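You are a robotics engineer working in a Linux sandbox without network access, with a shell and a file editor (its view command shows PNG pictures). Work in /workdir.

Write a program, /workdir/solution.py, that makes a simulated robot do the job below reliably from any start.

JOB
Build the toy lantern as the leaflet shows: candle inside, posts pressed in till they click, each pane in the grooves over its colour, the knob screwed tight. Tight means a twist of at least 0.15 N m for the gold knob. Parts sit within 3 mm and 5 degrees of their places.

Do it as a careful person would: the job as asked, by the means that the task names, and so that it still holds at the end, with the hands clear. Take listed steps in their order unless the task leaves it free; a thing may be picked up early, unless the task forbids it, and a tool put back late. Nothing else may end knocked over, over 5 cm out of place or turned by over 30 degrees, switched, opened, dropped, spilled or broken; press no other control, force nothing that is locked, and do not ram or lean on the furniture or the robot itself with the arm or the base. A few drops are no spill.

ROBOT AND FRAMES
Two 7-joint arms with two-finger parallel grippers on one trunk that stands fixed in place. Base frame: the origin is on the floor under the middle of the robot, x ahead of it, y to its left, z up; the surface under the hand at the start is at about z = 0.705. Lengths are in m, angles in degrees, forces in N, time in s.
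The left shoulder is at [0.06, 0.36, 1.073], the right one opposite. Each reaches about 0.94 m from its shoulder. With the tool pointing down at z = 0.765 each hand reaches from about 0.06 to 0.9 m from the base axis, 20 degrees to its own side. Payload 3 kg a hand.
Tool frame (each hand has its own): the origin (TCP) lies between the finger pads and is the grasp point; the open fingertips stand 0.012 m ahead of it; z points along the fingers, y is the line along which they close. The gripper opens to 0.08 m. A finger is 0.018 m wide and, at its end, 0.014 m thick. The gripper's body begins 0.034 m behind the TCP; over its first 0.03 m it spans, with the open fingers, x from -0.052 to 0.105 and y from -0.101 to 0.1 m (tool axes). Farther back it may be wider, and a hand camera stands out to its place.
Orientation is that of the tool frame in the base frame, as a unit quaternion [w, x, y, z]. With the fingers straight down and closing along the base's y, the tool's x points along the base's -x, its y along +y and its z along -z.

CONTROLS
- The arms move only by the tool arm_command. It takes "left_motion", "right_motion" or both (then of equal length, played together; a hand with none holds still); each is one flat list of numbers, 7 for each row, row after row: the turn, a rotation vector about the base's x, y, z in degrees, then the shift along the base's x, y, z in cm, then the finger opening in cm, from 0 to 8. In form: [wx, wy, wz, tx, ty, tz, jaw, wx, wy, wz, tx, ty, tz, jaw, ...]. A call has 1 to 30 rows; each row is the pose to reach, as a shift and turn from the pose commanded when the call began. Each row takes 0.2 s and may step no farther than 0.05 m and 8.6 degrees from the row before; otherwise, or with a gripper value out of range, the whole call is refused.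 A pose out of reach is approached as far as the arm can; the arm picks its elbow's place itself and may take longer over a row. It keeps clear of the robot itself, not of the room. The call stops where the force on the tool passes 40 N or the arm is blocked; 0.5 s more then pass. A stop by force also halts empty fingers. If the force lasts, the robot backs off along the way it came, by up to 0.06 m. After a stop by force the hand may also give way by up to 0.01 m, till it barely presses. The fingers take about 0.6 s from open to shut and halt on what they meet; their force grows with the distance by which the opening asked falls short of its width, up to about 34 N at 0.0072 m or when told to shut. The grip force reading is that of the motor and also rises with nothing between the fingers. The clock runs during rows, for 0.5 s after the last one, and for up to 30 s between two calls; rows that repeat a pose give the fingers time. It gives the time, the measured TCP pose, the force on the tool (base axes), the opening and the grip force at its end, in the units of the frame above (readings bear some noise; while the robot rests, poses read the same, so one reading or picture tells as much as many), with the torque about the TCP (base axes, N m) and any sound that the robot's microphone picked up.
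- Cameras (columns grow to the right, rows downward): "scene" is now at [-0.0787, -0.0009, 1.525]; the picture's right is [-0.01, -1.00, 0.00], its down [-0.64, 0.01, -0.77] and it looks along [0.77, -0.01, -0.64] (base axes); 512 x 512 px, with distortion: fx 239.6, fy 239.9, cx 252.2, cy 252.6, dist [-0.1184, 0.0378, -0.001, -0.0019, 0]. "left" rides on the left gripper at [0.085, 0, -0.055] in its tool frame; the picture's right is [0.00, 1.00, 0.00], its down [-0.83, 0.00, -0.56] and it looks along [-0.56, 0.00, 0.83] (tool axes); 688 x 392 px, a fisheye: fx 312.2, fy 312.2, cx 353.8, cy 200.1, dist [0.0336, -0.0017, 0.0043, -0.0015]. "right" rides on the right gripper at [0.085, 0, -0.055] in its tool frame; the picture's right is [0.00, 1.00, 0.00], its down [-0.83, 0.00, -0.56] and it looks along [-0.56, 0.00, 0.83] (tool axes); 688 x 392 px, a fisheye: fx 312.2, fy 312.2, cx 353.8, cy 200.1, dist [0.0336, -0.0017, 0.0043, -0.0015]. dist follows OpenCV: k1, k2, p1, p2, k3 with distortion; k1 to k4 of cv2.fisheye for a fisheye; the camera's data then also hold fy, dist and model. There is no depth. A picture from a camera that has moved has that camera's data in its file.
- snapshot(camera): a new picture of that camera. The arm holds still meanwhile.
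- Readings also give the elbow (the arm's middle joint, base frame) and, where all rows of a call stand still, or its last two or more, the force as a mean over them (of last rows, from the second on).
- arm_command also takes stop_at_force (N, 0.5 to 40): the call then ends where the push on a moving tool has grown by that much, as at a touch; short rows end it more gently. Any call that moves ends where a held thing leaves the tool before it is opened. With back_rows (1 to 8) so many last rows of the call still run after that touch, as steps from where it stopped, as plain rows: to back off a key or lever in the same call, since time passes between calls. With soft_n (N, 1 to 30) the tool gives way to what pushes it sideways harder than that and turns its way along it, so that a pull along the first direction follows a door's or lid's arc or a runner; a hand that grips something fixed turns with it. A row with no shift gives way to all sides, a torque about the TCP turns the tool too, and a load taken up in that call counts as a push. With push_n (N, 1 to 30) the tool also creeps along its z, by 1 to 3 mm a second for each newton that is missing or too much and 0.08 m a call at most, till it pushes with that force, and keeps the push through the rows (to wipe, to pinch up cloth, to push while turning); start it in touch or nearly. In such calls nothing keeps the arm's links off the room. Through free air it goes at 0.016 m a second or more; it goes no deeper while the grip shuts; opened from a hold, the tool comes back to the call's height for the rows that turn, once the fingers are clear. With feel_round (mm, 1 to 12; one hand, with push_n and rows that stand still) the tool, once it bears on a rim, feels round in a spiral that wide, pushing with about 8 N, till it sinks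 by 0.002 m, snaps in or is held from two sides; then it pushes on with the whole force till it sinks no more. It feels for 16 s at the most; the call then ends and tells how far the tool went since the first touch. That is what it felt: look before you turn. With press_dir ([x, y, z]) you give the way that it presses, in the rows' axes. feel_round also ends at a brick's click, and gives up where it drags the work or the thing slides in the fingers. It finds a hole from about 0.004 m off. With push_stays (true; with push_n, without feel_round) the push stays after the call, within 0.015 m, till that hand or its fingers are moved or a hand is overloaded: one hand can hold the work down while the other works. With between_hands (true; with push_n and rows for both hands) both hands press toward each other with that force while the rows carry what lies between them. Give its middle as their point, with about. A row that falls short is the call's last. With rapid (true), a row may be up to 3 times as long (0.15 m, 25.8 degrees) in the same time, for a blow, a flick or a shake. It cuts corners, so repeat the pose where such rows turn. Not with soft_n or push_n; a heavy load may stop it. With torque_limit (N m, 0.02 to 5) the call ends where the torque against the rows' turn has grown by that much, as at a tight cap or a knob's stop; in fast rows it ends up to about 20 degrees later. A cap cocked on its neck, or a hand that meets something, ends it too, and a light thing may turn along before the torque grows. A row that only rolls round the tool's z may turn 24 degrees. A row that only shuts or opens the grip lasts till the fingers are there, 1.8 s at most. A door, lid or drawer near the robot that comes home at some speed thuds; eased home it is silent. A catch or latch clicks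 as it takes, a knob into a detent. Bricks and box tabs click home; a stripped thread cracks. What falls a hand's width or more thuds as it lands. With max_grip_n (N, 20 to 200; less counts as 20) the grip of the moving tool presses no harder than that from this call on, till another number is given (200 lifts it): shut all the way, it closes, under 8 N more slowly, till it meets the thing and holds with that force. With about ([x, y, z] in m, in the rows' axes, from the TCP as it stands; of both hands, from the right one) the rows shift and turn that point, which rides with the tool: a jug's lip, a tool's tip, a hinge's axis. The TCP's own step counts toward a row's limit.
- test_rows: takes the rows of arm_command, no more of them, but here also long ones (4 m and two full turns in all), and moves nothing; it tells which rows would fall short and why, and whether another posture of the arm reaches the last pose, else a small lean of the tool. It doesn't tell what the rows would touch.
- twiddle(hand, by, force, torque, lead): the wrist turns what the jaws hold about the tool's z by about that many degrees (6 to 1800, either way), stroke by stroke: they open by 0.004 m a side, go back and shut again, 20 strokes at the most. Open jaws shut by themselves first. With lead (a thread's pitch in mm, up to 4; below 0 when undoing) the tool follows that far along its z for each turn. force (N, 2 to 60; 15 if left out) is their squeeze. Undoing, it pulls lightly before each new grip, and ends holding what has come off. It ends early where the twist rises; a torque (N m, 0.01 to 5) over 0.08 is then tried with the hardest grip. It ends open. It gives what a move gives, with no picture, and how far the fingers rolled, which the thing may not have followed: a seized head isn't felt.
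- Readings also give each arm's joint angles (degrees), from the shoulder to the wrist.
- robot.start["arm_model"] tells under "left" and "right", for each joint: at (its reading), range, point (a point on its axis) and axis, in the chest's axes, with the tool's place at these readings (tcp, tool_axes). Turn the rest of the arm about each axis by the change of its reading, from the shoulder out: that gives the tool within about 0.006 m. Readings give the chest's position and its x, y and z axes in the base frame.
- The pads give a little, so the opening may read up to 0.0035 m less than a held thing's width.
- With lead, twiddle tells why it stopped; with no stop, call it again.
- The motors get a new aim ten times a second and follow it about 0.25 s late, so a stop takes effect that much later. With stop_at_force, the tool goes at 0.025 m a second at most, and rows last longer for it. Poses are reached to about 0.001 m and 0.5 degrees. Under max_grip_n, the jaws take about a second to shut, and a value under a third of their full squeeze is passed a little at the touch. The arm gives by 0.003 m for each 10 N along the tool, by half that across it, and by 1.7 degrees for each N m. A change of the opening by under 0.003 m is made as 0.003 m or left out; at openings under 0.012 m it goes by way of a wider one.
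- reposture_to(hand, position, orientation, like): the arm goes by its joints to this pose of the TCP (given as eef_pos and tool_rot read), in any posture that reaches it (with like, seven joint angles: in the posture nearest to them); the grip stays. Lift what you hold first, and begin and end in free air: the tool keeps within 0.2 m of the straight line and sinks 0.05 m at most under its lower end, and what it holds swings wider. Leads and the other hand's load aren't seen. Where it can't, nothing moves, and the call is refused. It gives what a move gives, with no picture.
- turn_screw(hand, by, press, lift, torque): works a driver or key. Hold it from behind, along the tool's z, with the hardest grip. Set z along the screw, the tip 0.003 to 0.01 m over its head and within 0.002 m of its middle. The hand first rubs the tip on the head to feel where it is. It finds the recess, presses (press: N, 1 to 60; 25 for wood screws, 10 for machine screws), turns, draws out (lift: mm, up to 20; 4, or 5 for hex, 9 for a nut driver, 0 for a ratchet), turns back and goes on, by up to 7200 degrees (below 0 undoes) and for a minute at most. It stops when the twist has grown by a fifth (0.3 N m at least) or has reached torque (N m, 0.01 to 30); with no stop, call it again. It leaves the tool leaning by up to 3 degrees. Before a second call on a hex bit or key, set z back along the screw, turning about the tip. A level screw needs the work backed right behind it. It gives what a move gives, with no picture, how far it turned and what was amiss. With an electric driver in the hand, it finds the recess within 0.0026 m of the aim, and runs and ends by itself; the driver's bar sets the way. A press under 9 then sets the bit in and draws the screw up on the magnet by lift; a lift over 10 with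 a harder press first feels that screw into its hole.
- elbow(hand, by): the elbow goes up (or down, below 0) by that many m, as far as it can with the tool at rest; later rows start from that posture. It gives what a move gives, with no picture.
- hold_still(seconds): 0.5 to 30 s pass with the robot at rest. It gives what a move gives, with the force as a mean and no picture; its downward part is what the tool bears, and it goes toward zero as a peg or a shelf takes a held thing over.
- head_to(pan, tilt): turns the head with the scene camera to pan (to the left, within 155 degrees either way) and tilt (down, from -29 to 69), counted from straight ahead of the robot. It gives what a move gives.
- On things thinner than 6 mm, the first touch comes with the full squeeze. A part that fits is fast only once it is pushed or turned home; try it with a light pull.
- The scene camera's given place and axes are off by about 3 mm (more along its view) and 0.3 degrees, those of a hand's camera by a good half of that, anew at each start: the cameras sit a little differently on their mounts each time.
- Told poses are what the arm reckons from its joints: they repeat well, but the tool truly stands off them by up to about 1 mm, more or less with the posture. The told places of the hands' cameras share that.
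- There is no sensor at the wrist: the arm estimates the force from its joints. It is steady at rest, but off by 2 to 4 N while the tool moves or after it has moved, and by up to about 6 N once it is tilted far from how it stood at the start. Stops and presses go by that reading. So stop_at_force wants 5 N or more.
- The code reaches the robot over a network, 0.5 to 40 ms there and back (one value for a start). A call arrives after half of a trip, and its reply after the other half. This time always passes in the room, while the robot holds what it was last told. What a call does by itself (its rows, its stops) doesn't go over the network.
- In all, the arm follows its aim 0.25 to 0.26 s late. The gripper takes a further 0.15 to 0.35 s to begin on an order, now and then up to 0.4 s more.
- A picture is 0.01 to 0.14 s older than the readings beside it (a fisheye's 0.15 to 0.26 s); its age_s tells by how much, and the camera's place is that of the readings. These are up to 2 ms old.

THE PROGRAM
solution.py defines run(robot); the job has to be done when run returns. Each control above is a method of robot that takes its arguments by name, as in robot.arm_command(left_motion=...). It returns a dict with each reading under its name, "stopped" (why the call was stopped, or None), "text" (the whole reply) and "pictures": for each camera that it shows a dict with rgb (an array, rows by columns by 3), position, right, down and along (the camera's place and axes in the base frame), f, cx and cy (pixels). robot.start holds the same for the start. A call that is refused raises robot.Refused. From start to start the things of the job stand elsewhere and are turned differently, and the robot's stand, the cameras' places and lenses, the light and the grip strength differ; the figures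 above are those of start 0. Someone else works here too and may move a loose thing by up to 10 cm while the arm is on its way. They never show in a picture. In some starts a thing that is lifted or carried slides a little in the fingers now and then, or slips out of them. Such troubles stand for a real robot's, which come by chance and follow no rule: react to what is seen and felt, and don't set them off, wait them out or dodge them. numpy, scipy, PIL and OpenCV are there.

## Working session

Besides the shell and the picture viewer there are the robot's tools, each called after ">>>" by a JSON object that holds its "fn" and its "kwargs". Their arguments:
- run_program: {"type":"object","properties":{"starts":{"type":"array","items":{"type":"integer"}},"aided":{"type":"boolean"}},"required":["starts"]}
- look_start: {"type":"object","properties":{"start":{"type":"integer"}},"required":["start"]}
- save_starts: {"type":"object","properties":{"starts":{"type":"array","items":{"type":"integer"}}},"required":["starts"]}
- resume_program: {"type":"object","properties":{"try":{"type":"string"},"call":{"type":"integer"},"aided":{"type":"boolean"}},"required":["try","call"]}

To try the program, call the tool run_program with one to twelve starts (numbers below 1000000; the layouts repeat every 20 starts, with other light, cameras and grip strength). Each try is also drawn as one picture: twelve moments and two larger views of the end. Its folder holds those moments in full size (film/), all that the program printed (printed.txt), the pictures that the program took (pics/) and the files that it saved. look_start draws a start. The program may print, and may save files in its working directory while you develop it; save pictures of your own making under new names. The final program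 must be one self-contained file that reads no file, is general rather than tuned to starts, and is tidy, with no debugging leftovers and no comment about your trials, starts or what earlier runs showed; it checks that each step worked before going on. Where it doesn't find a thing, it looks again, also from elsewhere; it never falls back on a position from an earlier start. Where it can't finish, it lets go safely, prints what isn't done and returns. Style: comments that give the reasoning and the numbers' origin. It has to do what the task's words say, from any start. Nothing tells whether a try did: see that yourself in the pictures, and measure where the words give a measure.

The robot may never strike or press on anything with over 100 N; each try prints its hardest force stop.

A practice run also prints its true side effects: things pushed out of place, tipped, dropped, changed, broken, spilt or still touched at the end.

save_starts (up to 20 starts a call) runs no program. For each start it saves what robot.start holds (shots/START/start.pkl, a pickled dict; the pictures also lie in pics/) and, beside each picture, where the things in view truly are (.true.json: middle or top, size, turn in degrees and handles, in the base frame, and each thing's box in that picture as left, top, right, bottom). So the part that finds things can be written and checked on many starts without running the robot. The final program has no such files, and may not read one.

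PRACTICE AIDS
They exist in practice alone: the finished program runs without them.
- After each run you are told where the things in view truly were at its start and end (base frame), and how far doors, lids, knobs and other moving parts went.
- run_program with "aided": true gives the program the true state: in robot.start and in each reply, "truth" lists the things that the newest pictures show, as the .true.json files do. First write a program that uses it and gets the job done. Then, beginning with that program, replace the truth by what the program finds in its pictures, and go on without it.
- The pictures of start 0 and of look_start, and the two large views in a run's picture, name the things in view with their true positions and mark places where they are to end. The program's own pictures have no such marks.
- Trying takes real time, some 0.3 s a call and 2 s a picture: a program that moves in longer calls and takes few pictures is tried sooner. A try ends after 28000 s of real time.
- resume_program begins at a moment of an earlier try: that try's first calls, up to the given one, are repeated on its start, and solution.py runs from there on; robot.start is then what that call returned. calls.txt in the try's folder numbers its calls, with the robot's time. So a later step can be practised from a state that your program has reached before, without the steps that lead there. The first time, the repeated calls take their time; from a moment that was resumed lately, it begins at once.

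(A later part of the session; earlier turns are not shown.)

```bash
cd /workdir && grep -n "> build_in knob" runs/039_start519/log.txt; awk '/> build_in knob/{f=1} f' runs/039_start519/log.txt | cut -c1-170 | sed -n 55,175p
```

```text
578:> build_in knob 
    c409 t584 l [459.4 420.5 1020.8 -0.4 15.1 0.2] F -0.4 1.4 -0.6 Tz -0.07 w 45.1    E 128 J -104 54 108 134 -44 90 31
    c411 t588 r [715.9 -70.2 979.2 -0.1 -0.1 22.7] F -0.6 -1.0 1.8 Tz 0.1 w 45.6    E 128 J 13 36 15 82 -10 64 6
   fit see_lantern [81] [715.4 -70.6 728.3 0.0 -0.0 8.4] d [-0.5 0.8 -0.7 0.0 -0.0 0.5] 0.93
> grip right knob
    c413 t589 r [716.5 -71.9 974.1 -0.1 -0.1 23.7] F -2.4 -1.4 1.6 Tz 0.11 w 45.6    E 128 J 13 36 15 82 -10 63 5
    c414 t591 r [715.4 -70.7 937.4 -0.1 -0.0 23.2] F -3.1 0.9 -0.6 Tz 0.17 w 45.6    E 127 J 13 38 14 84 -10 59 6
    c415 t593 r [715.4 -70.7 937.4 -0.1 -0.0 23.2] F -2.8 0.5 -0.7 Tz 0.13 w 27.1    E 127 J 13 38 14 84 -10 59 6
< grip True 
> screw right
    c416 t594 r [715.5 -71.6 936.7 0.0 -0.2 -69.6] F -2.7 -3.1 5.7 Tz 0.15 w 27.1   T[-1, 0, 4] tilt 0 E 127 J 26 37 -2 84 2 58 92
> regrip right 
    c417 t596 r [715.2 -70.2 937.2 -0.1 -0.1 -69.5] F -0.6 -2.4 -0.1 Tz 0.11 w 27.1   T[0, 0, 3] tilt 1 E 127 J 26 37 -2 84 2 58 93
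    c418 t598 r [715.1 -70.2 937.1 -0.1 -0.1 -70.0] F -0.9 -0.5 0.1 Tz 0.13 w 45.1    E 127 J 26 37 -2 84 2 58 93
    c419 t598 r [715.3 -71.0 941.1 -0.1 -0.1 -70.0] F 0.0 -0.5 -1.5 Tz -0.07 w 45.1    E 128 J 26 37 -2 84 2 59 93
    c420 t600 r [715.6 -71.2 940.9 -0.2 -0.2 90.3] F -1.9 -0.3 -0.9 Tz 0.0 w 45.1    E 127 J 6 40 24 84 -18 60 -57
    c421 t602 r [715.6 -70.9 941.4 0.0 0.0 -139.6] F -0.6 -0.2 0.9 Tz -0.02 w 45.1    E 125 J -10 47 46 82 -35 66 -178
    c422 t603 r [715.3 -70.8 938.2 -0.1 -0.0 -139.9] F 0.5 0.7 2.3 Tz 0.07 w 45.1    E 124 J -9 47 46 82 -36 65 -178
    c423 t604 r [715.4 -71.0 938.1 -0.1 -0.0 -140.4] F 0.7 -0.7 2.1 Tz 0.06 w 27.1   T[-1, 1, 4] tilt 0 E 125 J -9 47 46 82 -36 65 -178
    c424 t607 r [715.5 -71.3 937.5 -0.2 0.0 59.3] F -5.9 -3.8 5.0 Tz 0.14 w 27.4   T[-1, 0, 4] tilt 0 E 127 J 10 39 18 84 -13 60 -28
    c425 t609 r [715.1 -70.8 936.8 0.0 0.0 -70.3] F -1.7 -2.0 5.1 Tz 0.09 w 27.1   T[0, 0, 5] tilt 0 E 127 J 27 38 -4 84 3 58 92
> regrip right 
    c426 t609 r [715.0 -70.9 936.8 0.0 0.0 -70.0] F -0.5 -1.2 0.9 Tz 0.04 w 27.1   T[0, 0, 5] tilt 0 E 127 J 27 38 -4 84 3 59 92
    c427 t610 r [714.9 -70.8 936.8 0.0 0.0 -69.8] F -1.0 0.5 0.7 Tz 0.11 w 45.1    E 127 J 27 38 -4 84 3 59 92
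    c428 t611 r [715.9 -70.9 940.6 0.0 0.0 -69.8] F -1.6 -1.3 1.2 Tz 0.03 w 45.1    E 127 J 27 37 -4 84 3 59 92
    c429 t613 r [715.9 -71.6 940.7 -0.2 -0.1 90.6] F 0.8 -1.1 -0.4 Tz 0.04 w 45.1    E 127 J 7 39 22 83 -16 60 -58
    c430 t615 r [715.9 -71.1 941.4 0.1 0.0 -139.8] F -1.3 0.4 0.6 Tz 0.09 w 45.1    E 125 J -8 46 43 82 -33 65 -180
    c431 t615 r [715.5 -70.6 935.8 -0.0 0.1 -140.2] F -1.2 -0.8 0.7 Tz 0.08 w 45.1    E 125 J -7 46 43 82 -33 64 -179
    c432 t617 r [715.6 -70.9 935.8 0.0 -0.1 -140.3] F -0.6 -1.7 0.5 Tz 0.08 w 26.9   T[-1, 0, 4] tilt 0 E 125 J -8 46 43 83 -33 64 -179
    c433 t619 r [715.4 -71.4 935.4 -0.0 0.3 59.3] F -5.6 -2.9 6.2 Tz 0.12 w 26.9   T[-1, 0, 3] tilt 0 E 127 J 12 39 15 84 -11 59 -30
    c434 t622 r [715.6 -70.3 934.8 0.2 -0.1 -70.2] F -2.2 -0.6 6.1 Tz 0.09 w 26.9   T[-1, 0, 4] tilt 0 E 127 J 29 38 -7 84 5 58 91
> regrip right 
    c435 t623 r [715.4 -70.4 936.4 0.1 -0.1 -69.9] F -1.0 0.1 0.9 Tz 0.07 w 26.9   T[-1, 0, 3] tilt 0 E 127 J 29 38 -7 84 5 58 91
    c436 t625 r [715.3 -70.4 936.2 0.1 -0.1 -69.9] F -0.6 0.1 1.5 Tz 0.11 w 46.1    E 127 J 29 38 -7 84 5 58 91
    c437 t626 r [715.2 -70.4 939.1 0.2 -0.1 -69.9] F -0.6 0.3 1.3 Tz 0.1 w 46.1    E 127 J 29 37 -7 84 5 59 91
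    c438 t628 r [714.9 -70.3 939.1 -0.3 -0.2 90.3] F -1.0 -1.8 0.9 Tz 0.18 w 46.1    E 127 J 8 39 20 84 -15 60 -59
    c439 t629 r [714.8 -70.3 938.8 0.1 0.0 -139.8] F -1.6 -2.1 0.9 Tz 0.08 w 46.1    E 125 J -7 45 41 83 -31 64 -180
    c440 t630 r [716.2 -71.3 936.3 0.0 -0.1 -140.2] F -1.1 -0.9 0.1 Tz 0.06 w 46.1    E 125 J -6 46 41 82 -31 64 -180
    c441 t631 r [716.1 -71.2 936.1 0.0 0.0 -140.2] F -1.2 -0.9 0.1 Tz 0.04 w 27.1   T[-1, 1, 5] tilt 0 E 125 J -6 46 41 82 -31 64 -180
    c442 t634 r [716.2 -71.4 935.8 0.2 -0.1 59.7] F -3.4 -4.4 5.0 Tz 0.14 w 26.9   T[0, 0, 5] tilt 0 E 127 J 13 38 14 84 -10 59 -31
    c443 t636 r [715.7 -70.8 935.0 -0.1 -0.2 -70.0] F -2.8 -2.3 5.0 Tz 0.22 w 26.9   T[0, 0, 5] tilt 0 E 127 J 31 38 -9 84 6 58 91
> regrip right 
    c444 t637 r [715.6 -70.8 936.7 -0.1 -0.2 -70.0] F -2.3 -1.4 1.3 Tz 0.13 w 26.9   T[-1, 0, 5] tilt 0 E 127 J 31 38 -9 84 6 59 91
    c445 t639 r [715.6 -70.7 935.5 -0.2 -0.0 -70.0] F -2.4 -1.5 1.5 Tz 0.07 w 45.1    E 127 J 31 38 -9 84 6 59 91
    c446 t640 r [715.7 -70.9 937.9 0.3 -0.2 -70.0] F -2.1 0.2 1.1 Tz 0.04 w 45.1    E 127 J 30 38 -8 84 6 58 90
    c447 t642 r [715.4 -71.1 938.7 -0.2 -0.1 90.0] F -1.7 -2.7 0.4 Tz 0.0 w 45.1    E 127 J 10 39 19 84 -14 60 -59
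    c448 t643 r [715.4 -71.3 938.5 0.2 -0.4 -140.0] F -3.1 -0.7 2.3 Tz 0.03 w 45.1    E 125 J -6 45 40 83 -30 63 -180
    c449 t644 r [715.6 -70.0 935.6 -0.3 0.1 -140.1] F -2.6 -2.0 3.2 Tz 0.08 w 45.1    E 125 J -5 45 40 82 -30 64 -180
    c450 t646 r [715.8 -70.5 934.4 -0.2 0.2 -140.1] F -2.9 -1.7 2.8 Tz 0.13 w 26.9   T[-1, 0, 4] tilt 0 E 125 J -5 45 40 82 -30 64 -180
    c451 t648 r [716.0 -71.0 934.2 0.3 0.0 59.5] F -3.9 -3.4 3.8 Tz 0.14 w 26.9   T[0, -1, 4] tilt 0 E 127 J 14 38 13 84 -9 59 -31
    c452 t650 r [715.5 -70.0 933.2 -0.4 -0.1 -70.6] F -3.2 -0.5 6.8 Tz 0.05 w 26.9   T[-1, 0, 4] tilt 0 E 127 J 32 38 -10 84 7 59 91
> regrip right 
    c453 t652 r [715.5 -70.0 935.2 -0.4 0.0 -70.2] F -0.8 -2.3 0.7 Tz -0.05 w 26.9   T[-1, 0, 4] tilt 0 E 127 J 32 38 -10 84 7 59 91
    c454 t653 r [715.5 -70.0 935.2 -0.4 0.0 -70.2] F -1.7 -1.9 0.8 Tz -0.02 w 45.8    E 127 J 32 38 -10 84 7 59 91
    c455 t654 r [715.3 -71.2 937.1 0.1 -0.1 -70.2] F -2.0 -2.5 -0.6 Tz 0.01 w 45.8    E 127 J 31 38 -10 84 7 59 90
    c456 t656 r [715.7 -71.3 937.1 0.0 0.0 90.6] F -0.5 -0.5 0.9 Tz 0.04 w 45.8    E 127 J 10 39 18 84 -13 59 -60
    c457 t657 r [715.7 -71.0 937.1 0.0 -0.1 -139.1] F -2.2 -1.9 0.5 Tz 0.11 w 45.8    E 125 J -5 45 39 83 -30 63 -181
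    c458 t659 r [714.9 -70.4 933.4 0.0 -0.1 -140.5] F -1.7 -1.2 1.4 Tz 0.06 w 45.8    E 125 J -5 45 39 83 -30 63 -180
    c459 t660 r [715.1 -70.6 933.4 0.0 -0.1 -140.5] F -1.7 -2.2 1.5 Tz 0.0 w 26.9   T[0, 0, 3] tilt 0 E 125 J -5 45 39 83 -30 63 -180
    c460 t663 r [716.0 -70.5 932.8 -0.1 -0.1 59.0] F -4.8 -3.2 6.5 Tz 0.13 w 26.9   T[0, 0, 4] tilt 0 E 127 J 15 38 12 84 -9 58 -30
    c461 t665 r [715.8 -70.8 932.3 -0.1 0.1 -70.4] F -1.1 0.5 3.5 Tz 0.07 w 26.9   T[0, 0, 4] tilt 0 E 127 J 32 38 -10 84 7 59 90
> regrip right 
    c462 t666 r [715.3 -71.0 932.3 -0.1 0.1 -70.0] F -0.3 1.0 -0.7 Tz 0.11 w 26.9   T[0, 0, 4] tilt 0 E 127 J 32 38 -10 84 7 58 90
    c463 t667 r [715.3 -71.1 932.2 -0.1 0.1 -70.0] F -0.8 0.3 -1.4 Tz 0.09 w 46.1    E 127 J 32 38 -10 84 7 58 90
    c464 t667 r [715.6 -70.1 935.5 -0.1 0.1 -70.0] F -1.1 -0.9 -1.6 Tz 0.01 w 46.1    E 127 J 32 38 -10 84 7 59 90
    c465 t669 r [715.7 -70.9 935.5 -0.1 0.1 90.5] F -1.9 -2.2 1.1 Tz 0.04 w 46.1    E 127 J 10 39 17 84 -13 60 -60
    c466 t671 r [715.2 -70.4 935.5 -0.3 -0.1 -140.0] F -0.4 -0.3 -1.0 Tz -0.06 w 46.1    E 125 J -5 45 39 83 -30 63 -181
    c467 t672 r [715.2 -70.4 933.2 0.3 -0.0 -140.1] F 0.6 -1.0 0.2 Tz 0.1 w 46.1    E 125 J -5 45 39 83 -30 62 -181
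    c468 t673 r [715.3 -70.4 933.2 0.3 -0.0 -140.1] F 0.7 -1.3 0.3 Tz 0.11 w 27.1   T[-1, 0, 5] tilt 0 E 125 J -5 45 39 83 -30 62 -181
    c469 t675 r [715.5 -71.0 932.9 -0.1 0.1 59.5] F -5.0 -2.0 4.8 Tz 0.18 w 27.1   T[0, 0, 5] tilt 0 E 127 J 15 38 12 84 -8 59 -31
    c470 t677 r [715.5 -70.3 932.3 0.3 0.1 -70.5] F -2.5 -0.2 3.3 Tz -0.01 w 27.1   T[-1, 0, 4] tilt 0 E 127 J 32 38 -10 84 8 58 90
> regrip right 
    c471 t678 r [715.2 -71.2 932.4 0.3 0.1 -70.2] F -2.3 -0.9 -0.9 Tz 0.04 w 27.1   T[-1, 0, 5] tilt 0 E 127 J 32 38 -10 84 8 58 90
    c472 t679 r [715.4 -70.9 932.4 0.3 0.1 -70.0] F -2.5 -0.7 -0.7 Tz -0.03 w 45.1    E 127 J 32 38 -10 84 8 58 90
    c473 t680 r [715.4 -70.6 934.4 -0.2 0.1 -70.0] F -2.4 -1.4 -0.9 Tz 0.03 w 45.1    E 127 J 32 38 -10 84 7 59 90
    c474 t682 r [715.2 -70.3 934.7 0.2 -0.3 90.3] F -1.2 -0.9 0.6 Tz 0.06 w 45.1    E 127 J 10 39 17 84 -12 59 -60
    c475 t684 r [715.2 -69.8 935.1 -0.0 0.1 -139.8] F -1.9 -2.0 0.4 Tz 0.12 w 45.1    E 125 J -5 45 39 83 -30 63 -181
    c476 t684 r [715.8 -71.2 931.8 -0.0 0.1 -140.2] F -2.7 -2.5 0.4 Tz 0.14 w 45.1    E 125 J -5 45 39 83 -30 63 -181
    c477 t686 r [715.9 -71.4 931.7 -0.0 0.1 -140.2] F -2.5 -2.3 0.5 Tz 0.13 w 26.6   T[0, 1, 5] tilt 0 E 125 J -5 45 39 83 -30 63 -181
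    c478 t688 r [715.5 -71.8 931.1 0.2 -0.0 59.5] F -3.4 -0.7 6.5 Tz 0.03 w 26.6   T[0, -1, 4] tilt 0 E 127 J 15 38 12 84 -8 58 -31
    c479 t690 r [715.4 -71.0 930.6 -0.2 -0.2 -42.8] F -2.2 -0.7 7.1 Tz 0.06 w 26.6   T[-1, 0, 4] tilt 0 E 127 J 28 38 -6 84 4 58 64
> regrip right 
    c480 t691 r [715.3 -71.1 931.6 -0.0 -0.1 -42.5] F -1.5 -1.4 0.2 Tz 0.02 w 26.6   T[-1, 0, 5] tilt 0 E 127 J 28 38 -6 84 4 58 64
    c481 t692 r [715.4 -71.1 932.7 -0.0 -0.1 -42.5] F -1.6 -1.0 1.7 Tz 0.02 w 45.6    E 127 J 28 38 -6 84 4 58 64
    c482 t693 r [715.4 -71.0 934.0 -0.0 -0.1 -42.5] F -1.5 -1.2 0.7 Tz -0.05 w 45.6    E 127 J 28 38 -6 84 4 58 64
    c483 t694 r [715.6 -70.9 934.7 -0.2 -0.4 117.9] F -1.7 -0.1 1.7 Tz 0.13 w 45.6    E 127 J 7 40 22 84 -16 59 -85
    c484 t696 r [715.3 -70.6 933.7 0.1 0.3 -139.9] F -1.3 -0.6 0.8 Tz 0.05 w 45.6    E 125 J -5 45 39 83 -29 63 -181
    c485 t697 r [715.5 -71.3 931.7 0.1 -0.2 -140.0] F -1.7 0.1 0.8 Tz 0.15 w 45.6    E 125 J -5 45 38 83 -30 62 -181
    c486 t698 r [715.4 -71.0 931.4 0.1 -0.2 -140.0] F -2.0 0.6 0.0 Tz 0.16 w 26.9   T[0, 0, 4] tilt 0 E 125 J -5 45 38 83 -30 62 -181
    c487 t699 r [715.8 -70.8 931.3 0.1 -0.7 -155.0] F -5.0 -2.9 10.5 Tz 0.04 w 26.9   T[0, 0, 4] tilt 0 E 125 J -3 44 36 84 -28 61 -167
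    c488 t700 r [716.5 -70.8 930.6 0.0 -0.5 -170.2] F -3.7 -0.9 11.8 Tz 0.21 w 26.9   T[-1, 0, 5] tilt 0 E 126 J -2 43 33 83 -26 61 -152
    c489 t701 r [716.5 -70.8 930.5 0.0 -0.5 -171.9] F -2.2 0.4 13.7 Tz 0.26 w 26.9   T[-1, 0, 4] tilt 0 E 126 J -1 43 33 83 -25 61 -151
    c490 t702 r [716.5 -70.7 930.5 0.0 -0.5 -173.6] F -1.9 -0.6 13.0 Tz 0.29 w 26.9   T[-1, 0, 4] tilt 0 E 126 J -1 43 33 84 -25 61 -149
    c491 t703 r [716.5 -70.8 930.5 0.0 -0.8 -175.8] F -3.0 0.7 12.7 Tz 0.31 w 26.9   T[-1, 0, 4] tilt 0 E 126 J -1 43 32 84 -25 60 -147
    c492 t704 r [716.6 -70.9 930.5 0.1 -0.6 -177.5] F -2.0 1.5 12.1 Tz 0.3 w 26.9   T[-1, 0, 4] tilt 0 E 126 J -1 43 32 84 -25 60 -146
    c493 t706 r [716.6 -70.9 930.5 0.1 -0.7 -179.5] F -1.2 0.5 11.1 Tz 0.29 w 26.9   T[-1, 0, 4] tilt 0 E 126 J 0 42 32 84 -24 60 -144
    c494 t707 r [716.6 -70.9 930.5 0.1 -0.7 178.2] F 0.0 0.2 11.8 Tz 0.23 w 26.9   T[-1, 0, 4] tilt 0 E 126 J 0 42 31 84 -24 60 -141
    c495 t708 r [716.8 -70.9 930.5 0.1 -0.5 176.6] F -2.7 -0.3 11.8 Tz 0.25 w 26.9   T[-1, 0, 4] tilt 0 E 126 J 0 42 31 84 -24 60 -140
    c496 t709 r [717.7 -71.5 930.4 -0.1 -0.6 161.1] F -2.1 -2.3 13.0 Tz 0.2 w 27.1   T[-3, 0, 4] tilt 0 E 126 J 2 42 28 84 -22 60 -126
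    c497 t710 r [717.3 -71.5 930.4 0.0 -0.5 159.1] F -1.1 -2.6 10.4 Tz 0.23 w 27.1   T[-2, 0, 4] tilt 0 E 126 J 2 42 28 84 -21 60 -124
    c498 t711 r [717.0 -71.7 930.6 0.1 -0.7 157.0] F -1.4 -2.5 13.8 Tz 0.2 w 27.1   T[-2, 0, 5] tilt 0 E 126 J 2 41 28 84 -21 59 -122
    c499 t712 r [716.9 -71.8 930.6 -0.1 -0.4 155.0] F -1.4 -2.7 12.6 Tz 0.23 w 27.1   T[-2, 0, 5] tilt 0 E 126 J 3 41 28 84 -21 60 -120
    c500 t713 r [717.6 -72.1 930.5 -0.1 -0.2 140.0] F -3.8 -5.5 14.8 Tz 0.25 w 26.9   T[-3, 1, 4] tilt 0 E 126 J 5 41 25 83 -19 60 -106
    c501 t714 r [717.4 -72.0 930.4 -0.2 -0.4 138.2] F -2.8 -5.9 16.3 Tz 0.26 w 26.9   T[-2, 1, 4] tilt 0 E 126 J 5 41 24 84 -19 60 -104
    c502 t716 r [717.3 -72.0 930.4 -0.2 -0.4 136.2] F -3.6 -5.2 14.8 Tz 0.27 w 26.9   T[-2, 0, 4] tilt 0 E 126 J 5 41 24 84 -18 59 -103
    c503 t717 r [717.2 -72.2 930.4 -0.1 -0.5 134.0] F -1.2 -4.3 16.8 Tz 0.12 w 26.9   T[-2, 1, 4] tilt 0 E 126 J 5 40 24 84 -18 59 -101
    c504 t718 r [717.2 -72.2 930.4 -0.1 -0.3 132.2] F -1.0 -6.1 15.1 Tz 0.3 w 26.9   T[-2, 1, 4] tilt 0 E 126 J 6 40 24 84 -18 59 -99
    c505 t719 r [716.4 -71.7 930.4 -0.1 -0.3 129.9] F -3.6 -5.5 13.7 Tz 0.14 w 26.9   T[-2, 0, 3] tilt 0 E 126 J 6 40 23 84 -18 59 -97
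    c506 t720 r [715.8 -70.6 930.6 -0.3 -0.2 115.2] F -4.7 -2.1 9.3 Tz 0.26 w 27.1   T[-4, 0, 4] tilt 0 E 127 J 8 40 21 84 -16 59 -83
    c507 t721 r [715.6 -71.0 930.6 -0.0 -0.3 113.3] F -4.0 -0.1 6.5 Tz 0.35 w 27.1   T[-4, 0, 5] tilt 0 E 127 J 8 40 20 84 -15 59 -81
    c508 t722 r [715.6 -71.6 930.5 -0.0 -0.3 111.1] F -4.9 -0.8 10.1 Tz 0.19 w 27.4   T[-5, 0, 4] tilt 0 E 127 J 8 40 20 84 -15 59 -79
    c509 t723 r [715.6 -71.5 930.6 -0.1 -0.2 109.0] F -5.7 -3.9 7.9 Tz 0.34 w 27.4   T[-5, 0, 4] tilt 0 E 127 J 9 40 20 84 -15 59 -77
    c510 t724 r [715.3 -71.8 930.5 -0.0 -0.3 107.2] F -5.3 -4.2 7.7 Tz 0.19 w 27.4   T[-5, 0, 3] tilt 0 E 127 J 9 40 19 84 -14 59 -76
    c511 t726 r [715.1 -71.7 930.6 0.0 -0.2 105.0] F -4.5 -4.4 9.5 Tz 0.14 w 27.1   T[-6, 0, 4] tilt 0 E 127 J 9 39 19 84 -14 58 -74
    c512 t727 r [716.1 -70.7 931.0 0.0 -0.3 90.2] F -4.4 -3.8 13.1 Tz 0.22 w 26.9   T[-6, 0, 4] tilt 1 E 127 J 11 39 16 84 -12 58 -60
    c513 t728 r [715.3 -70.2 931.0 -0.2 -0.4 88.4] F -2.2 -2.2 10.5 Tz 0.25 w 26.9   T[-5, -1, 4] tilt 1 E 127 J 12 39 16 84 -12 58 -58
    c514 t729 r [716.1 -69.9 930.8 -0.1 -0.1 86.4] F -3.4 -2.6 13.2 Tz 0.26 w 26.9   T[-5, 0, 4] tilt 1 E 127 J 12 39 16 84 -12 59 -56
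    c515 t730 r [716.0 -69.6 930.7 -0.0 -0.2 84.2] F -3.2 0.0 13.7 Tz 0.25 w 27.1   T[-5, -1, 4] tilt 1 E 127 J 12 39 15 84 -11 58 -54
    c516 t731 r [715.9 -68.3 930.5 0.1 -0.5 81.8] F -6.0 1.6 10.4 Tz 0.21 w 27.1   T[-5, 0, 4] tilt 1 E 127 J 12 39 15 84 -11 58 -52
    c517 t732 r [715.9 -67.2 929.8 0.4 -0.2 67.2] F -2.2 1.5 12.1 Tz 0.22 w 27.1   T[-5, 0, 3] tilt 1 E 127 J 14 39 13 84 -9 58 -38
    c518 t734 r [715.9 -68.0 929.6 0.3 -0.2 65.3] F -1.5 1.4 11.7 Tz 0.26 w 27.1   T[-4, 0, 3] tilt 1 E 127 J 14 39 12 84 -9 58 -37
    c519 t735 r [715.7 -67.2 929.1 0.1 -0.4 63.5] F -2.3 3.6 11.0 Tz 0.19 w 27.1   T[-5, 0, 2] tilt 1 E 127 J 15 39 12 84 -9 58 -35
```

```bash
cd /workdir && cat dev/e20.py; cat runs/040_start519/printed.txt; cut -c1-150 runs/040_start519/log.txt | head -80; python3 dev/t33.py 039_ 038_ 037_
```

```text
def run(robot):
    hand = Hand(robot, 'right'); hand.jaw = 0
    out = open('scan.txt', 'w')
    def note(tag):
        r = _last['right']; t = {o['name']: o for o in r.get('truth', [])}
        k, f = t.get('gold knob'), t.get('square lantern roof')
        out.write(_json.dumps([tag, round(hand.yaw(hand.now), 1), hand.twists[-1], round(hand.width*1000, 2), r['right_grip_force'], list(hand.force), list(np.round(hand.now[:3, 3]*1000, 1)), k and k['yaw'], f and f['yaw'], f and f['centre']]) + '\n'); out.flush()
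    for i in range(70):
        hand.play([pose(hand.now[:3, 3], turn(z=-2 * s) @ hand.now[:3, :3]) for s in (0.5, 1, 1)], push_n=12)
        note('a')
    hand.unload()
    hand.set_jaw(0.045)
    r = robot.twiddle(hand='right', by=60, torque=0.2, lead=1.25)
    hand.take_in(r); note('tw'); print([l for l in r['text'].split('\n') if not l.startswith(_known)], r['stopped'])
['fingers rolled: 17.0', 'strokes: 2'] the twist at the wrist rose to the torque asked for
    c-1 t698 r [715.5 -71.1 931.4 0.1 -0.2 -140.0] F -2.0 0.6 0.0 Tz 0.16 w 26.9    E 125 J -5 45 38 83 -30 62 -181
    c0 t699 r [715.8 -70.9 931.3 0.2 -0.5 -142.1] F -5.0 -2.0 11.0 Tz 0.12 w 26.9    E 125 J -5 44 38 83 -30 62 -179
    c1 t700 r [716.3 -70.8 931.2 0.2 -0.8 -143.9] F -5.5 -2.4 12.1 Tz 0.15 w 26.9    E 125 J -5 44 38 84 -29 61 -177
    c2 t701 r [716.3 -70.7 930.7 0.2 -0.7 -146.0] F -6.4 -2.3 12.4 Tz 0.11 w 26.9    E 125 J -4 44 37 84 -29 61 -175
    c3 t702 r [716.1 -70.7 930.7 0.3 -0.5 -148.1] F -6.4 0.2 13.8 Tz 0.11 w 26.9    E 125 J -4 44 37 84 -29 61 -173
    c4 t703 r [716.2 -70.6 930.7 0.1 -0.6 -150.0] F -6.7 -1.5 12.7 Tz 0.16 w 26.9    E 125 J -4 44 37 83 -28 61 -171
    c5 t704 r [716.1 -70.6 930.6 0.1 -0.6 -152.1] F -3.0 0.0 12.4 Tz 0.12 w 26.9    E 125 J -4 44 36 84 -28 61 -169
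    c6 t706 r [716.2 -70.6 930.6 0.3 -0.6 -154.0] F -4.7 -1.3 13.0 Tz 0.09 w 26.9    E 125 J -3 44 36 84 -28 61 -168
    c7 t707 r [716.2 -70.5 930.6 0.1 -0.4 -156.1] F -2.8 -2.8 10.7 Tz 0.03 w 26.9    E 125 J -3 44 36 83 -28 61 -166
    c8 t708 r [716.3 -70.5 930.6 0.1 -0.5 -157.9] F -6.2 -1.1 11.7 Tz 0.03 w 26.9    E 125 J -3 44 35 83 -27 61 -164
    c9 t709 r [716.3 -70.6 930.6 0.2 -0.5 -159.9] F -4.6 -1.3 12.3 Tz 0.14 w 26.9    E 125 J -3 44 35 83 -27 61 -162
    c10 t710 r [716.2 -70.6 930.6 0.2 -0.8 -162.2] F -3.0 -1.4 12.6 Tz 0.14 w 26.9    E 126 J -2 43 35 84 -27 60 -160
    c11 t711 r [716.2 -70.6 930.5 0.2 -0.6 -164.0] F -3.4 -1.0 13.4 Tz 0.15 w 26.9    E 126 J -2 43 34 84 -26 61 -158
    c12 t712 r [716.3 -70.6 930.5 0.2 -0.7 -165.9] F -5.1 -2.1 12.9 Tz 0.18 w 26.9    E 126 J -2 43 34 84 -26 60 -156
    c13 t713 r [716.2 -70.6 930.5 0.2 -0.8 -167.9] F -2.3 -2.6 12.5 Tz 0.22 w 26.9    E 126 J -2 43 34 84 -26 60 -154
    c14 t714 r [716.3 -70.6 930.6 0.2 -0.4 -169.7] F -2.5 -1.9 10.6 Tz 0.18 w 26.9    E 126 J -2 43 34 84 -26 61 -153
    c15 t716 r [716.3 -70.6 930.6 0.1 -0.4 -172.0] F -0.9 -1.6 12.2 Tz 0.26 w 26.9    E 126 J -1 43 33 84 -25 61 -151
    c16 t717 r [716.2 -70.6 930.6 0.0 -0.5 -173.9] F -2.2 -1.5 12.5 Tz 0.22 w 26.9    E 126 J -1 43 33 84 -25 61 -149
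    c17 t718 r [716.3 -70.6 930.6 0.1 -0.6 -175.6] F -1.1 -1.4 10.7 Tz 0.31 w 26.9    E 126 J -1 43 32 84 -25 60 -147
    c18 t719 r [716.3 -70.7 930.6 0.0 -0.6 -177.8] F 0.2 -0.6 10.7 Tz 0.23 w 26.9    E 126 J 0 43 32 84 -25 60 -145
    c19 t720 r [716.6 -70.6 930.6 0.1 -0.3 180.0] F -2.0 -2.4 12.6 Tz 0.22 w 26.9    E 126 J 0 43 32 83 -24 60 -143
    c20 t721 r [716.6 -70.7 930.6 -0.0 -0.5 178.5] F -2.6 0.3 11.5 Tz 0.32 w 26.9    E 126 J 0 42 31 83 -24 60 -142
    c21 t722 r [716.6 -70.7 930.6 0.1 -0.6 176.3] F -2.1 0.6 11.1 Tz 0.29 w 26.9    E 126 J 0 42 31 84 -24 60 -140
    c22 t723 r [717.0 -70.9 930.4 0.2 -0.5 174.4] F -2.2 -1.2 10.2 Tz 0.29 w 26.9    E 126 J 0 42 31 84 -24 60 -138
    c23 t724 r [717.1 -70.8 930.4 -0.0 -0.7 172.7] F -3.6 -2.1 12.4 Tz 0.31 w 27.1    E 126 J 1 42 30 84 -24 60 -136
    c24 t726 r [717.3 -71.0 930.4 -0.0 -0.6 170.6] F -2.0 -1.4 12.2 Tz 0.25 w 27.1    E 126 J 1 42 30 83 -23 60 -135
    c25 t727 r [717.4 -71.1 930.4 0.0 -0.8 168.4] F -0.7 -2.9 12.8 Tz 0.25 w 27.1    E 126 J 1 42 30 84 -23 60 -132
    c26 t728 r [717.4 -71.1 930.4 0.0 -0.6 166.3] F -1.3 -3.0 12.6 Tz 0.19 w 27.4    E 126 J 1 42 29 84 -22 60 -131
    c27 t729 r [717.3 -71.2 930.4 -0.1 -0.6 164.1] F 0.9 -3.2 11.6 Tz 0.17 w 27.4    E 126 J 2 42 29 84 -22 60 -129
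    c28 t730 r [717.3 -71.3 930.4 0.0 -0.7 161.9] F 2.2 -4.4 12.8 Tz 0.17 w 27.4    E 126 J 2 42 29 84 -22 60 -127
    c29 t731 r [717.4 -71.4 930.4 0.0 -0.5 160.3] F 0.7 -3.3 11.9 Tz 0.2 w 27.1    E 126 J 2 42 28 84 -22 60 -125
    c30 t732 r [717.3 -71.3 930.4 -0.1 -0.6 158.1] F -3.2 -4.5 12.8 Tz 0.17 w 27.1    E 126 J 2 42 28 84 -22 60 -123
    c31 t734 r [717.1 -71.6 930.4 -0.1 -0.7 156.0] F 0.8 -1.8 11.3 Tz 0.05 w 27.1    E 126 J 3 41 28 84 -21 60 -121
    c32 t735 r [717.1 -71.6 930.4 0.0 -0.4 154.3] F 0.8 -1.6 10.9 Tz 0.33 w 27.1    E 126 J 3 41 27 84 -21 60 -120
    c33 t736 r [717.1 -71.6 930.4 -0.2 -0.5 152.0] F 1.8 -3.0 12.8 Tz 0.23 w 26.9    E 126 J 3 41 27 84 -21 60 -117
    c34 t737 r [717.1 -71.7 930.4 -0.0 -0.6 150.2] F -2.8 -3.6 13.6 Tz 0.24 w 26.9    E 126 J 3 41 27 84 -20 60 -116
    c35 t738 r [717.0 -71.8 930.5 -0.0 -0.6 148.4] F -2.4 -2.6 11.4 Tz 0.34 w 26.9    E 126 J 4 41 26 84 -20 60 -114
    c36 t739 r [717.0 -71.7 930.4 -0.0 -0.5 146.3] F -4.9 -5.9 13.2 Tz 0.3 w 26.9    E 126 J 4 41 26 84 -20 60 -112
    c37 t740 r [717.2 -72.0 930.4 -0.1 -0.6 144.3] F -1.3 -2.6 11.7 Tz 0.35 w 26.9    E 126 J 4 41 26 84 -20 59 -110
    c38 t741 r [716.8 -71.6 930.4 -0.3 -0.4 141.9] F -4.0 -3.1 9.9 Tz 0.16 w 26.9    E 126 J 4 41 25 84 -19 60 -108
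    c39 t742 r [716.8 -71.8 930.4 -0.1 -0.6 140.2] F -3.9 -3.3 12.7 Tz 0.27 w 26.9    E 126 J 5 41 25 84 -19 59 -106
    c40 t744 r [716.7 -71.7 930.3 -0.3 -0.4 137.9] F -3.3 -3.7 10.1 Tz 0.12 w 26.9    E 126 J 5 41 24 84 -19 59 -104
    c41 t745 r [716.8 -72.0 930.3 -0.1 -0.5 136.1] F -3.5 -3.4 12.4 Tz 0.3 w 26.9    E 126 J 5 41 24 84 -18 59 -102
    c42 t746 r [717.0 -72.0 930.3 0.0 -0.3 134.1] F -4.4 -4.0 11.8 Tz 0.31 w 26.9    E 126 J 5 41 24 84 -18 59 -101
    c43 t747 r [716.8 -72.0 930.3 -0.0 -0.4 132.1] F -4.4 -4.2 11.7 Tz 0.19 w 26.6    E 126 J 6 40 24 84 -18 59 -99
    c44 t748 r [716.4 -71.7 930.4 0.1 -0.4 130.5] F -4.1 -2.8 10.7 Tz 0.27 w 26.9    E 127 J 6 40 23 84 -18 59 -97
    c45 t749 r [716.1 -71.0 930.5 -0.1 -0.2 128.0] F -5.9 -3.5 11.8 Tz 0.25 w 26.9    E 126 J 6 40 23 84 -17 59 -95
    c46 t750 r [716.2 -71.4 930.5 -0.1 -0.4 126.1] F -6.6 -4.2 12.7 Tz 0.33 w 26.9    E 126 J 6 40 22 84 -17 59 -93
    c47 t751 r [716.1 -71.2 930.5 -0.1 -0.4 124.0] F -4.3 -2.4 10.8 Tz 0.26 w 26.9    E 127 J 7 40 22 84 -17 59 -91
    c48 t752 r [716.3 -70.9 930.6 -0.1 -0.5 122.4] F -5.3 -4.5 12.4 Tz 0.39 w 27.1    E 127 J 7 40 22 84 -16 59 -90
    c49 t754 r [716.6 -70.1 930.7 -0.0 -0.3 120.5] F -5.6 -4.6 12.5 Tz 0.36 w 27.1    E 127 J 7 40 22 84 -16 59 -88
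    c50 t755 r [715.5 -70.0 930.5 0.1 -0.5 118.4] F -5.2 -2.7 9.7 Tz 0.46 w 27.1    E 127 J 7 40 21 84 -16 58 -86
    c51 t756 r [715.5 -69.7 930.5 0.1 -0.3 116.5] F -5.1 -1.9 12.4 Tz 0.36 w 27.4    E 127 J 8 40 21 84 -16 59 -84
    c52 t757 r [715.4 -69.6 930.5 0.2 -0.4 114.4] F -4.5 -1.5 12.6 Tz 0.3 w 27.4    E 127 J 8 40 21 84 -15 59 -82
    c53 t758 r [715.6 -69.5 930.5 0.3 -0.4 112.2] F -5.9 1.0 14.3 Tz 0.33 w 27.4    E 127 J 8 40 20 84 -15 58 -80
    c54 t759 r [715.8 -68.7 930.3 0.0 -0.6 110.1] F -2.9 0.8 11.6 Tz 0.32 w 27.4    E 127 J 9 40 20 84 -15 58 -78
    c55 t760 r [715.6 -68.3 930.2 0.3 -0.6 108.2] F -1.7 2.7 11.5 Tz 0.24 w 27.4    E 127 J 9 40 20 84 -15 58 -76
    c56 t761 r [715.5 -68.3 930.2 0.0 -0.6 106.4] F -1.8 2.3 11.6 Tz 0.21 w 27.4    E 127 J 9 40 19 84 -14 58 -74
    c57 t762 r [715.5 -68.6 930.2 0.1 -0.6 104.3] F -1.9 3.4 11.6 Tz 0.26 w 27.4    E 127 J 9 39 19 84 -14 58 -73
    c58 t764 r [715.4 -68.7 930.2 -0.2 -0.6 102.2] F -3.5 0.9 12.6 Tz 0.26 w 27.1    E 127 J 10 39 18 84 -14 58 -71
    c59 t765 r [715.6 -68.5 930.2 -0.0 -0.7 100.4] F -4.6 2.6 12.3 Tz 0.22 w 27.1    E 127 J 10 39 18 84 -14 58 -69
    c60 t766 r [715.4 -68.5 930.3 0.2 -0.6 98.4] F -3.2 1.8 10.5 Tz 0.25 w 26.9    E 127 J 10 39 18 84 -13 58 -67
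    c61 t767 r [716.0 -67.6 930.2 -0.0 -0.7 96.5] F -5.0 2.0 11.9 Tz 0.4 w 26.9    E 127 J 11 39 17 84 -13 58 -65
    c62 t768 r [716.1 -67.5 930.3 0.3 -0.6 94.5] F -2.8 3.0 12.6 Tz 0.27 w 26.9    E 127 J 11 39 17 84 -13 58 -64
    c63 t769 r [716.0 -68.1 930.4 -0.1 -0.7 92.8] F -0.9 2.1 11.4 Tz 0.27 w 26.9    E 127 J 11 39 17 84 -13 58 -62
    c64 t770 r [716.0 -67.6 930.2 0.1 -0.7 90.8] F -3.0 2.5 11.4 Tz 0.38 w 26.9    E 127 J 11 39 16 84 -12 58 -60
    c65 t771 r [716.6 -68.4 930.3 0.1 -0.6 88.5] F 0.0 1.3 11.2 Tz 0.32 w 26.9    E 127 J 12 39 16 84 -12 58 -58
    c66 t772 r [716.6 -68.3 930.2 -0.0 -0.5 86.3] F -1.0 2.4 12.6 Tz 0.33 w 26.9    E 127 J 12 39 16 84 -12 58 -56
    c67 t774 r [716.5 -68.3 930.2 0.1 -0.8 84.5] F 0.0 2.6 11.4 Tz 0.27 w 26.9    E 127 J 12 39 15 84 -12 58 -54
    c68 t775 r [716.4 -68.5 930.3 -0.1 -0.7 82.7] F 0.5 2.8 12.1 Tz 0.23 w 27.1    E 127 J 12 39 15 84 -12 58 -52
    c69 t776 r [716.5 -68.5 930.4 0.0 -0.7 80.8] F 0.2 4.1 11.7 Tz 0.32 w 27.1    E 127 J 13 39 15 84 -11 58 -51
    c70 t777 r [716.4 -70.3 930.7 -0.1 -0.4 80.1] F -1.6 1.9 4.2 Tz 0.19 w 26.9    E 127 J 12 39 15 84 -11 58 -50
    c71 t778 r [715.5 -71.1 929.5 -0.1 0.1 79.6] F -2.9 -1.6 0.9 Tz 0.15 w 45.1    E 127 J 12 39 15 84 -11 59 -50
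    c72 t791 r [716.0 -71.4 929.1 -0.2 0.2 49.3] F -1.2 -0.7 -0.7 Tz 0.05 w 42.2 the twist at the wrist rose to the torque asked for ['fingers rolled:
037_start437 l cw -0.07 ccw -0.07 other -0.06 final 2170 n 12 T end 0.24 (n 3) base turned -1 w 26.7 2164:0.20 2168:0.24
039_start510 l cw -0.06 ccw -0.07 other -0.05 final 2170 n 10 T end 0.34 (n 6) base turned 2 w 26.9 2164:0.31 2168:0.34
039_start511 l cw -0.09 ccw -0.15 other -0.08 final 2175 n 17 T end 0.29 (n 8) base turned -1 w 27.0 2160:0.14 2164:0.32 2172:0.29
039_start512 l cw 0.00 ccw -0.05 other -0.02 final 2167 n 15 T end 0.23 (n 5) base turned -1 w 27.0 2160:0.16 2164:0.23
039_start513 l cw -0.02 ccw -0.09 other -0.03 final 2169 n 10 T end 0.25 (n 5) base turned -2 w 27.0 2164:0.14 2168:0.25
039_start514 l cw -0.01 ccw -0.04 other -0.01 final 2170 n 10 T end 0.28 (n 8) base turned 0 w 26.6 2168:0.28
039_start515 l cw -0.01 ccw -0.05 other -0.05 final 2175 n 17 T end 0.34 (n 8) base turned 2 w 26.9 2160:0.18 2164:0.18 2172:0.34
039_start516 l cw 0.10 ccw 0.10 other 0.10 final 2171 n 17 T end 0.20 (n 15) base turned -4 w 26.8 2168:0.20
039_start517 l cw 0.08 ccw 0.05 other 0.06 final 2167 n 10 T end 0.22 (n 8) base turned -4 w 26.7 2164:0.22
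039_start518 l cw 0.04 ccw 0.01 other 0.03 final 2174 n 17 T end 0.26 (n 7) base turned -1 w 27.1 2164:0.23 2172:0.26
039_start519 r cw 0.11 ccw 0.06 other 0.07 final 2173 n 40 T end 0.12 (n 23) base turned -27 w 79.9 2156:0.13 2160:0.19 2164:0.15 2168:0.11 2172:0.12
[(2140, np.float64(-0.11), 1), (2143, np.float64(-0.1), 1), (2146, np.float64(0.04), 8), (2149, np.float64(0.07), 2), (2155, np.float64(0.05), 1), (2158, np.float64(0.11), 9), (2161, np.float64(0.17), 14), (2164, np.float64(0.22), 36), (2167, np.float64(0.24), 27), (2170, np.float64(0.2), 46), (2173, np.float64(0.24), 30)]
```

```bash
cd /workdir && awk '/> build_in knob/{f=1} f' runs/039_start519/log.txt | cut -c1-170 | sed -n 176,225p; cat runs/039_start519/printed.txt | head -20; diff <(sed -n '/^    def build_in/,/^    def build(/p' runs/039_start519/solution.py) <(sed -n '/^    def build_in/,/^    def build(/p' src/e_job.py)
```

```text
    c520 t736 r [715.7 -67.2 928.6 0.0 -0.3 61.3] F -1.5 3.7 11.8 Tz 0.21 w 27.4   T[-5, 0, 2] tilt 1 E 127 J 15 39 12 84 -9 58 -33
> regrip right 
    c521 t736 r [715.5 -70.6 929.3 -0.1 0.2 61.0] F -3.0 -0.1 1.7 Tz 0.14 w 27.4   T[-5, 0, 1] tilt 2 E 127 J 15 39 11 84 -8 59 -33
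    c522 t738 r [715.6 -71.2 928.6 -0.1 0.2 61.0] F -1.2 -1.9 -0.7 Tz 0.04 w 45.4    E 127 J 15 39 11 84 -8 58 -33
    c523 t738 r [716.0 -70.1 933.9 -0.1 0.2 61.0] F -1.3 -1.9 -1.1 Tz -0.03 w 45.4    E 127 J 15 38 12 83 -8 59 -33
    c524 t740 r [715.6 -70.5 933.6 -0.1 -0.1 -139.8] F -1.8 -2.0 -0.2 Tz 0.18 w 45.4    E 125 J -5 44 38 83 -29 63 -181
    c525 t741 r [715.6 -70.8 931.7 -0.1 -0.0 -140.2] F -1.8 -1.2 0.4 Tz 0.18 w 45.4    E 125 J -4 45 38 83 -29 62 -181
    c526 t742 r [715.0 -70.4 931.5 0.0 0.3 -140.2] F -3.1 -0.1 -0.5 Tz 0.13 w 27.1   T[9, 0, 3] tilt 1 E 125 J -4 45 38 83 -29 63 -181
    c527 t744 r [718.0 -70.7 928.8 0.5 -0.6 -155.4] F 1.2 -0.9 9.2 Tz 0.23 w 26.9   T[10, 0, 3] tilt 0 E 125 J -3 44 36 83 -27 61 -167
    c528 t745 r [716.2 -70.9 926.9 0.1 -0.6 -157.2] F -3.4 -1.8 11.1 Tz 0.27 w 26.2   T[11, 1, 1] tilt 0 E 125 J -3 44 35 84 -27 61 -165
    c529 t746 r [715.9 -70.8 926.1 0.2 -0.4 -159.1] F -3.1 -1.1 11.4 Tz 0.21 w 25.9   T[12, 0, 0] tilt 0 E 125 J -2 44 35 84 -27 60 -163
    c530 t747 r [715.7 -70.3 925.5 0.1 -0.5 -161.2] F -5.1 -1.0 11.4 Tz 0.28 w 25.9   T[12, 1, 0] tilt 0 E 125 J -2 44 34 84 -27 61 -161
    c531 t748 r [715.7 -69.9 925.2 0.5 -0.3 -163.1] F -5.1 0.4 10.9 Tz 0.27 w 25.9   T[13, 0, -1] tilt 0 E 125 J -2 44 34 84 -26 60 -159
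    c532 t749 r [714.8 -71.7 920.2 0.3 0.3 -165.2] F -3.2 -1.9 0.9 Tz 0.02 w 0.0 row 3 (right hand): the held thing left the tool   E 125 J -2 44 34 84 -26 60 -158
> survey 
    c534 t753 r [573.9 -98.4 992.4 -8.6 0.3 86.5] F 0.1 -0.9 2.1 Tz 0.14 w 79.9    E 136 J 8 13 23 114 -14 59 -49
    c535 t756 r [460.1 -119.9 1019.5 0.2 14.9 -0.1] F -0.8 -1.2 2.6 Tz -0.12 w 79.9    E 139 J 9 -3 19 128 9 68 24
    c538 t759 r [660.0 -121.0 1020.0 0.0 14.9 0.0] F 0.4 -1.6 2.1 Tz -0.05 w 79.9    E 131 J 8 29 15 84 -2 82 23
    c541 t762 r [660.3 -420.5 1020.3 0.0 14.8 0.0] F 0.2 -2.2 0.5 Tz -0.08 w 79.9    E 134 J -10 21 5 95 -3 79 -4
    c544 t764 r [460.4 -420.9 1020.4 0.0 15.1 0.0] F -1.0 -1.8 1.4 Tz -0.05 w 79.9    E 140 J -11 -12 4 138 -2 69 -7
    c547 t766 l [459.6 120.0 1019.8 -0.3 15.1 0.2] F -0.2 0.8 0.7 Tz -0.03 w 79.9    E 133 J -62 38 98 127 -29 75 54
    c550 t769 l [660.2 119.4 1019.8 0.4 15.1 -0.2] F -1.3 0.2 -0.4 Tz -0.05 w 79.9    E 125 J -25 50 67 81 -36 90 42
    c553 t772 l [659.2 420.2 1020.4 -0.1 15.1 0.1] F 0.2 -0.3 0.5 Tz -0.09 w 79.9    E 128 J -60 44 72 93 -38 89 19
    c556 t774 l [459.5 419.2 1020.6 -0.1 15.1 0.1] F -0.4 0.8 -0.4 Tz -0.03 w 79.9    E 133 J -110 41 110 136 -35 81 23
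> find_lantern 
< find_lantern True [727.2 -64.8 729.7 0.0 0.0 -19.3]
> find_parts 
< find_parts False  trays 2
> fetch knob 
> survey 
    c559 t789 r [460.4 -120.2 1020.6 -0.2 15.1 -0.1] F 0.5 -2.1 1.1 Tz 0.01 w 79.9    E 139 J 6 -3 23 128 9 69 24
    c562 t791 r [659.8 -121.2 1019.8 -0.2 15.1 -0.1] F -2.7 0.8 0.8 Tz -0.09 w 79.9    E 131 J 4 30 20 84 -4 82 25
    c565 t794 r [660.8 -420.5 1020.3 -0.1 14.9 -0.0] F -0.7 -2.4 2.3 Tz -0.03 w 79.9    E 134 J -14 21 11 95 -5 79 -2
    c568 t796 r [460.0 -420.1 1020.2 -0.1 14.9 -0.0] F 0.1 -3.6 0.1 Tz -0.19 w 79.9    E 140 J -17 -13 9 138 0 69 -8
    c571 t799 l [459.4 120.2 1020.6 -0.1 14.9 -0.4] F 0.4 0.9 0.2 Tz -0.04 w 79.9    E 138 J -69 19 102 128 -11 69 40
    c574 t801 l [659.8 120.2 1019.7 -0.1 15.1 0.1] F -0.8 0.8 -0.4 Tz 0.03 w 79.9    E 128 J -20 42 56 83 -26 86 37
    c577 t804 l [659.2 419.4 1020.2 0.0 15.1 0.0] F 0.3 1.0 0.3 Tz 0.08 w 79.9    E 131 J -51 33 57 94 -26 84 12
    c580 t806 l [459.7 419.9 1020.0 -0.1 14.7 -0.3] F -0.5 0.4 -0.3 Tz 0.06 w 79.9    E 138 J -67 -24 57 138 17 71 -23
> find_lantern 
< find_lantern True [727.6 -64.7 729.6 0.0 0.0 -19.2]
> find_parts 
< find_parts False  trays 2
> survey 
    c583 t822 r [420.5 39.2 1020.5 0.0 15.1 0.0] F -0.7 -1.0 -0.5 Tz -0.03 w 79.9    E 137 J 7 9 39 116 6 68 44
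    c586 t824 r [620.2 39.3 1019.7 0.0 15.1 0.0] F -0.2 -2.2 2.4 Tz -0.09 w 79.9    E 127 J 12 40 31 71 -10 85 41
    c589 t826 r [620.6 -260.5 1020.4 0.0 15.1 -0.1] F -0.1 0.5 0.9 Tz 0.04 w 79.9    E 136 J -13 16 25 104 -4 76 13
    c592 t829 r [420.0 -260.6 1020.2 -0.2 15.3 -0.1] F -0.3 -1.2 1.7 Tz -0.05 w 79.9    E 140 J -15 -20 27 143 12 71 5
    c595 t830 r [460.6 -420.6 1020.1 0.0 14.9 -0.1] F -2.8 0.0 3.5 Tz -0.03 w 79.9    E 140 J -24 -13 16 138 1 69 -10
    c597 t834 l [419.1 -40.8 1020.0 0.1 15.1 -0.2] F -0.2 1.3 0.4 Tz 0.04 w 79.9    E 133 J -64 -34 98 113 42 82 18
    c600 t836 l [620.3 -39.3 1020.7 -0.2 15.3 0.1] F 0.6 0.7 0.3 Tz -0.13 w 79.9    E 123 J -111 -53 118 68 49 98 14
The knob is not in its place.
Looking for the knob again.
Looking for the knob again.
Looking for the knob again.
Looking for the knob again.
Looking for the knob again.
Looking for the knob again.
Looking for the knob again.
Looking for the knob again.
Looking for the knob again.
Looking for the knob again.
Looking for the knob again.
Looking for the knob again.
Not finished: no knob could be found and picked up. Not built in: knob.
```

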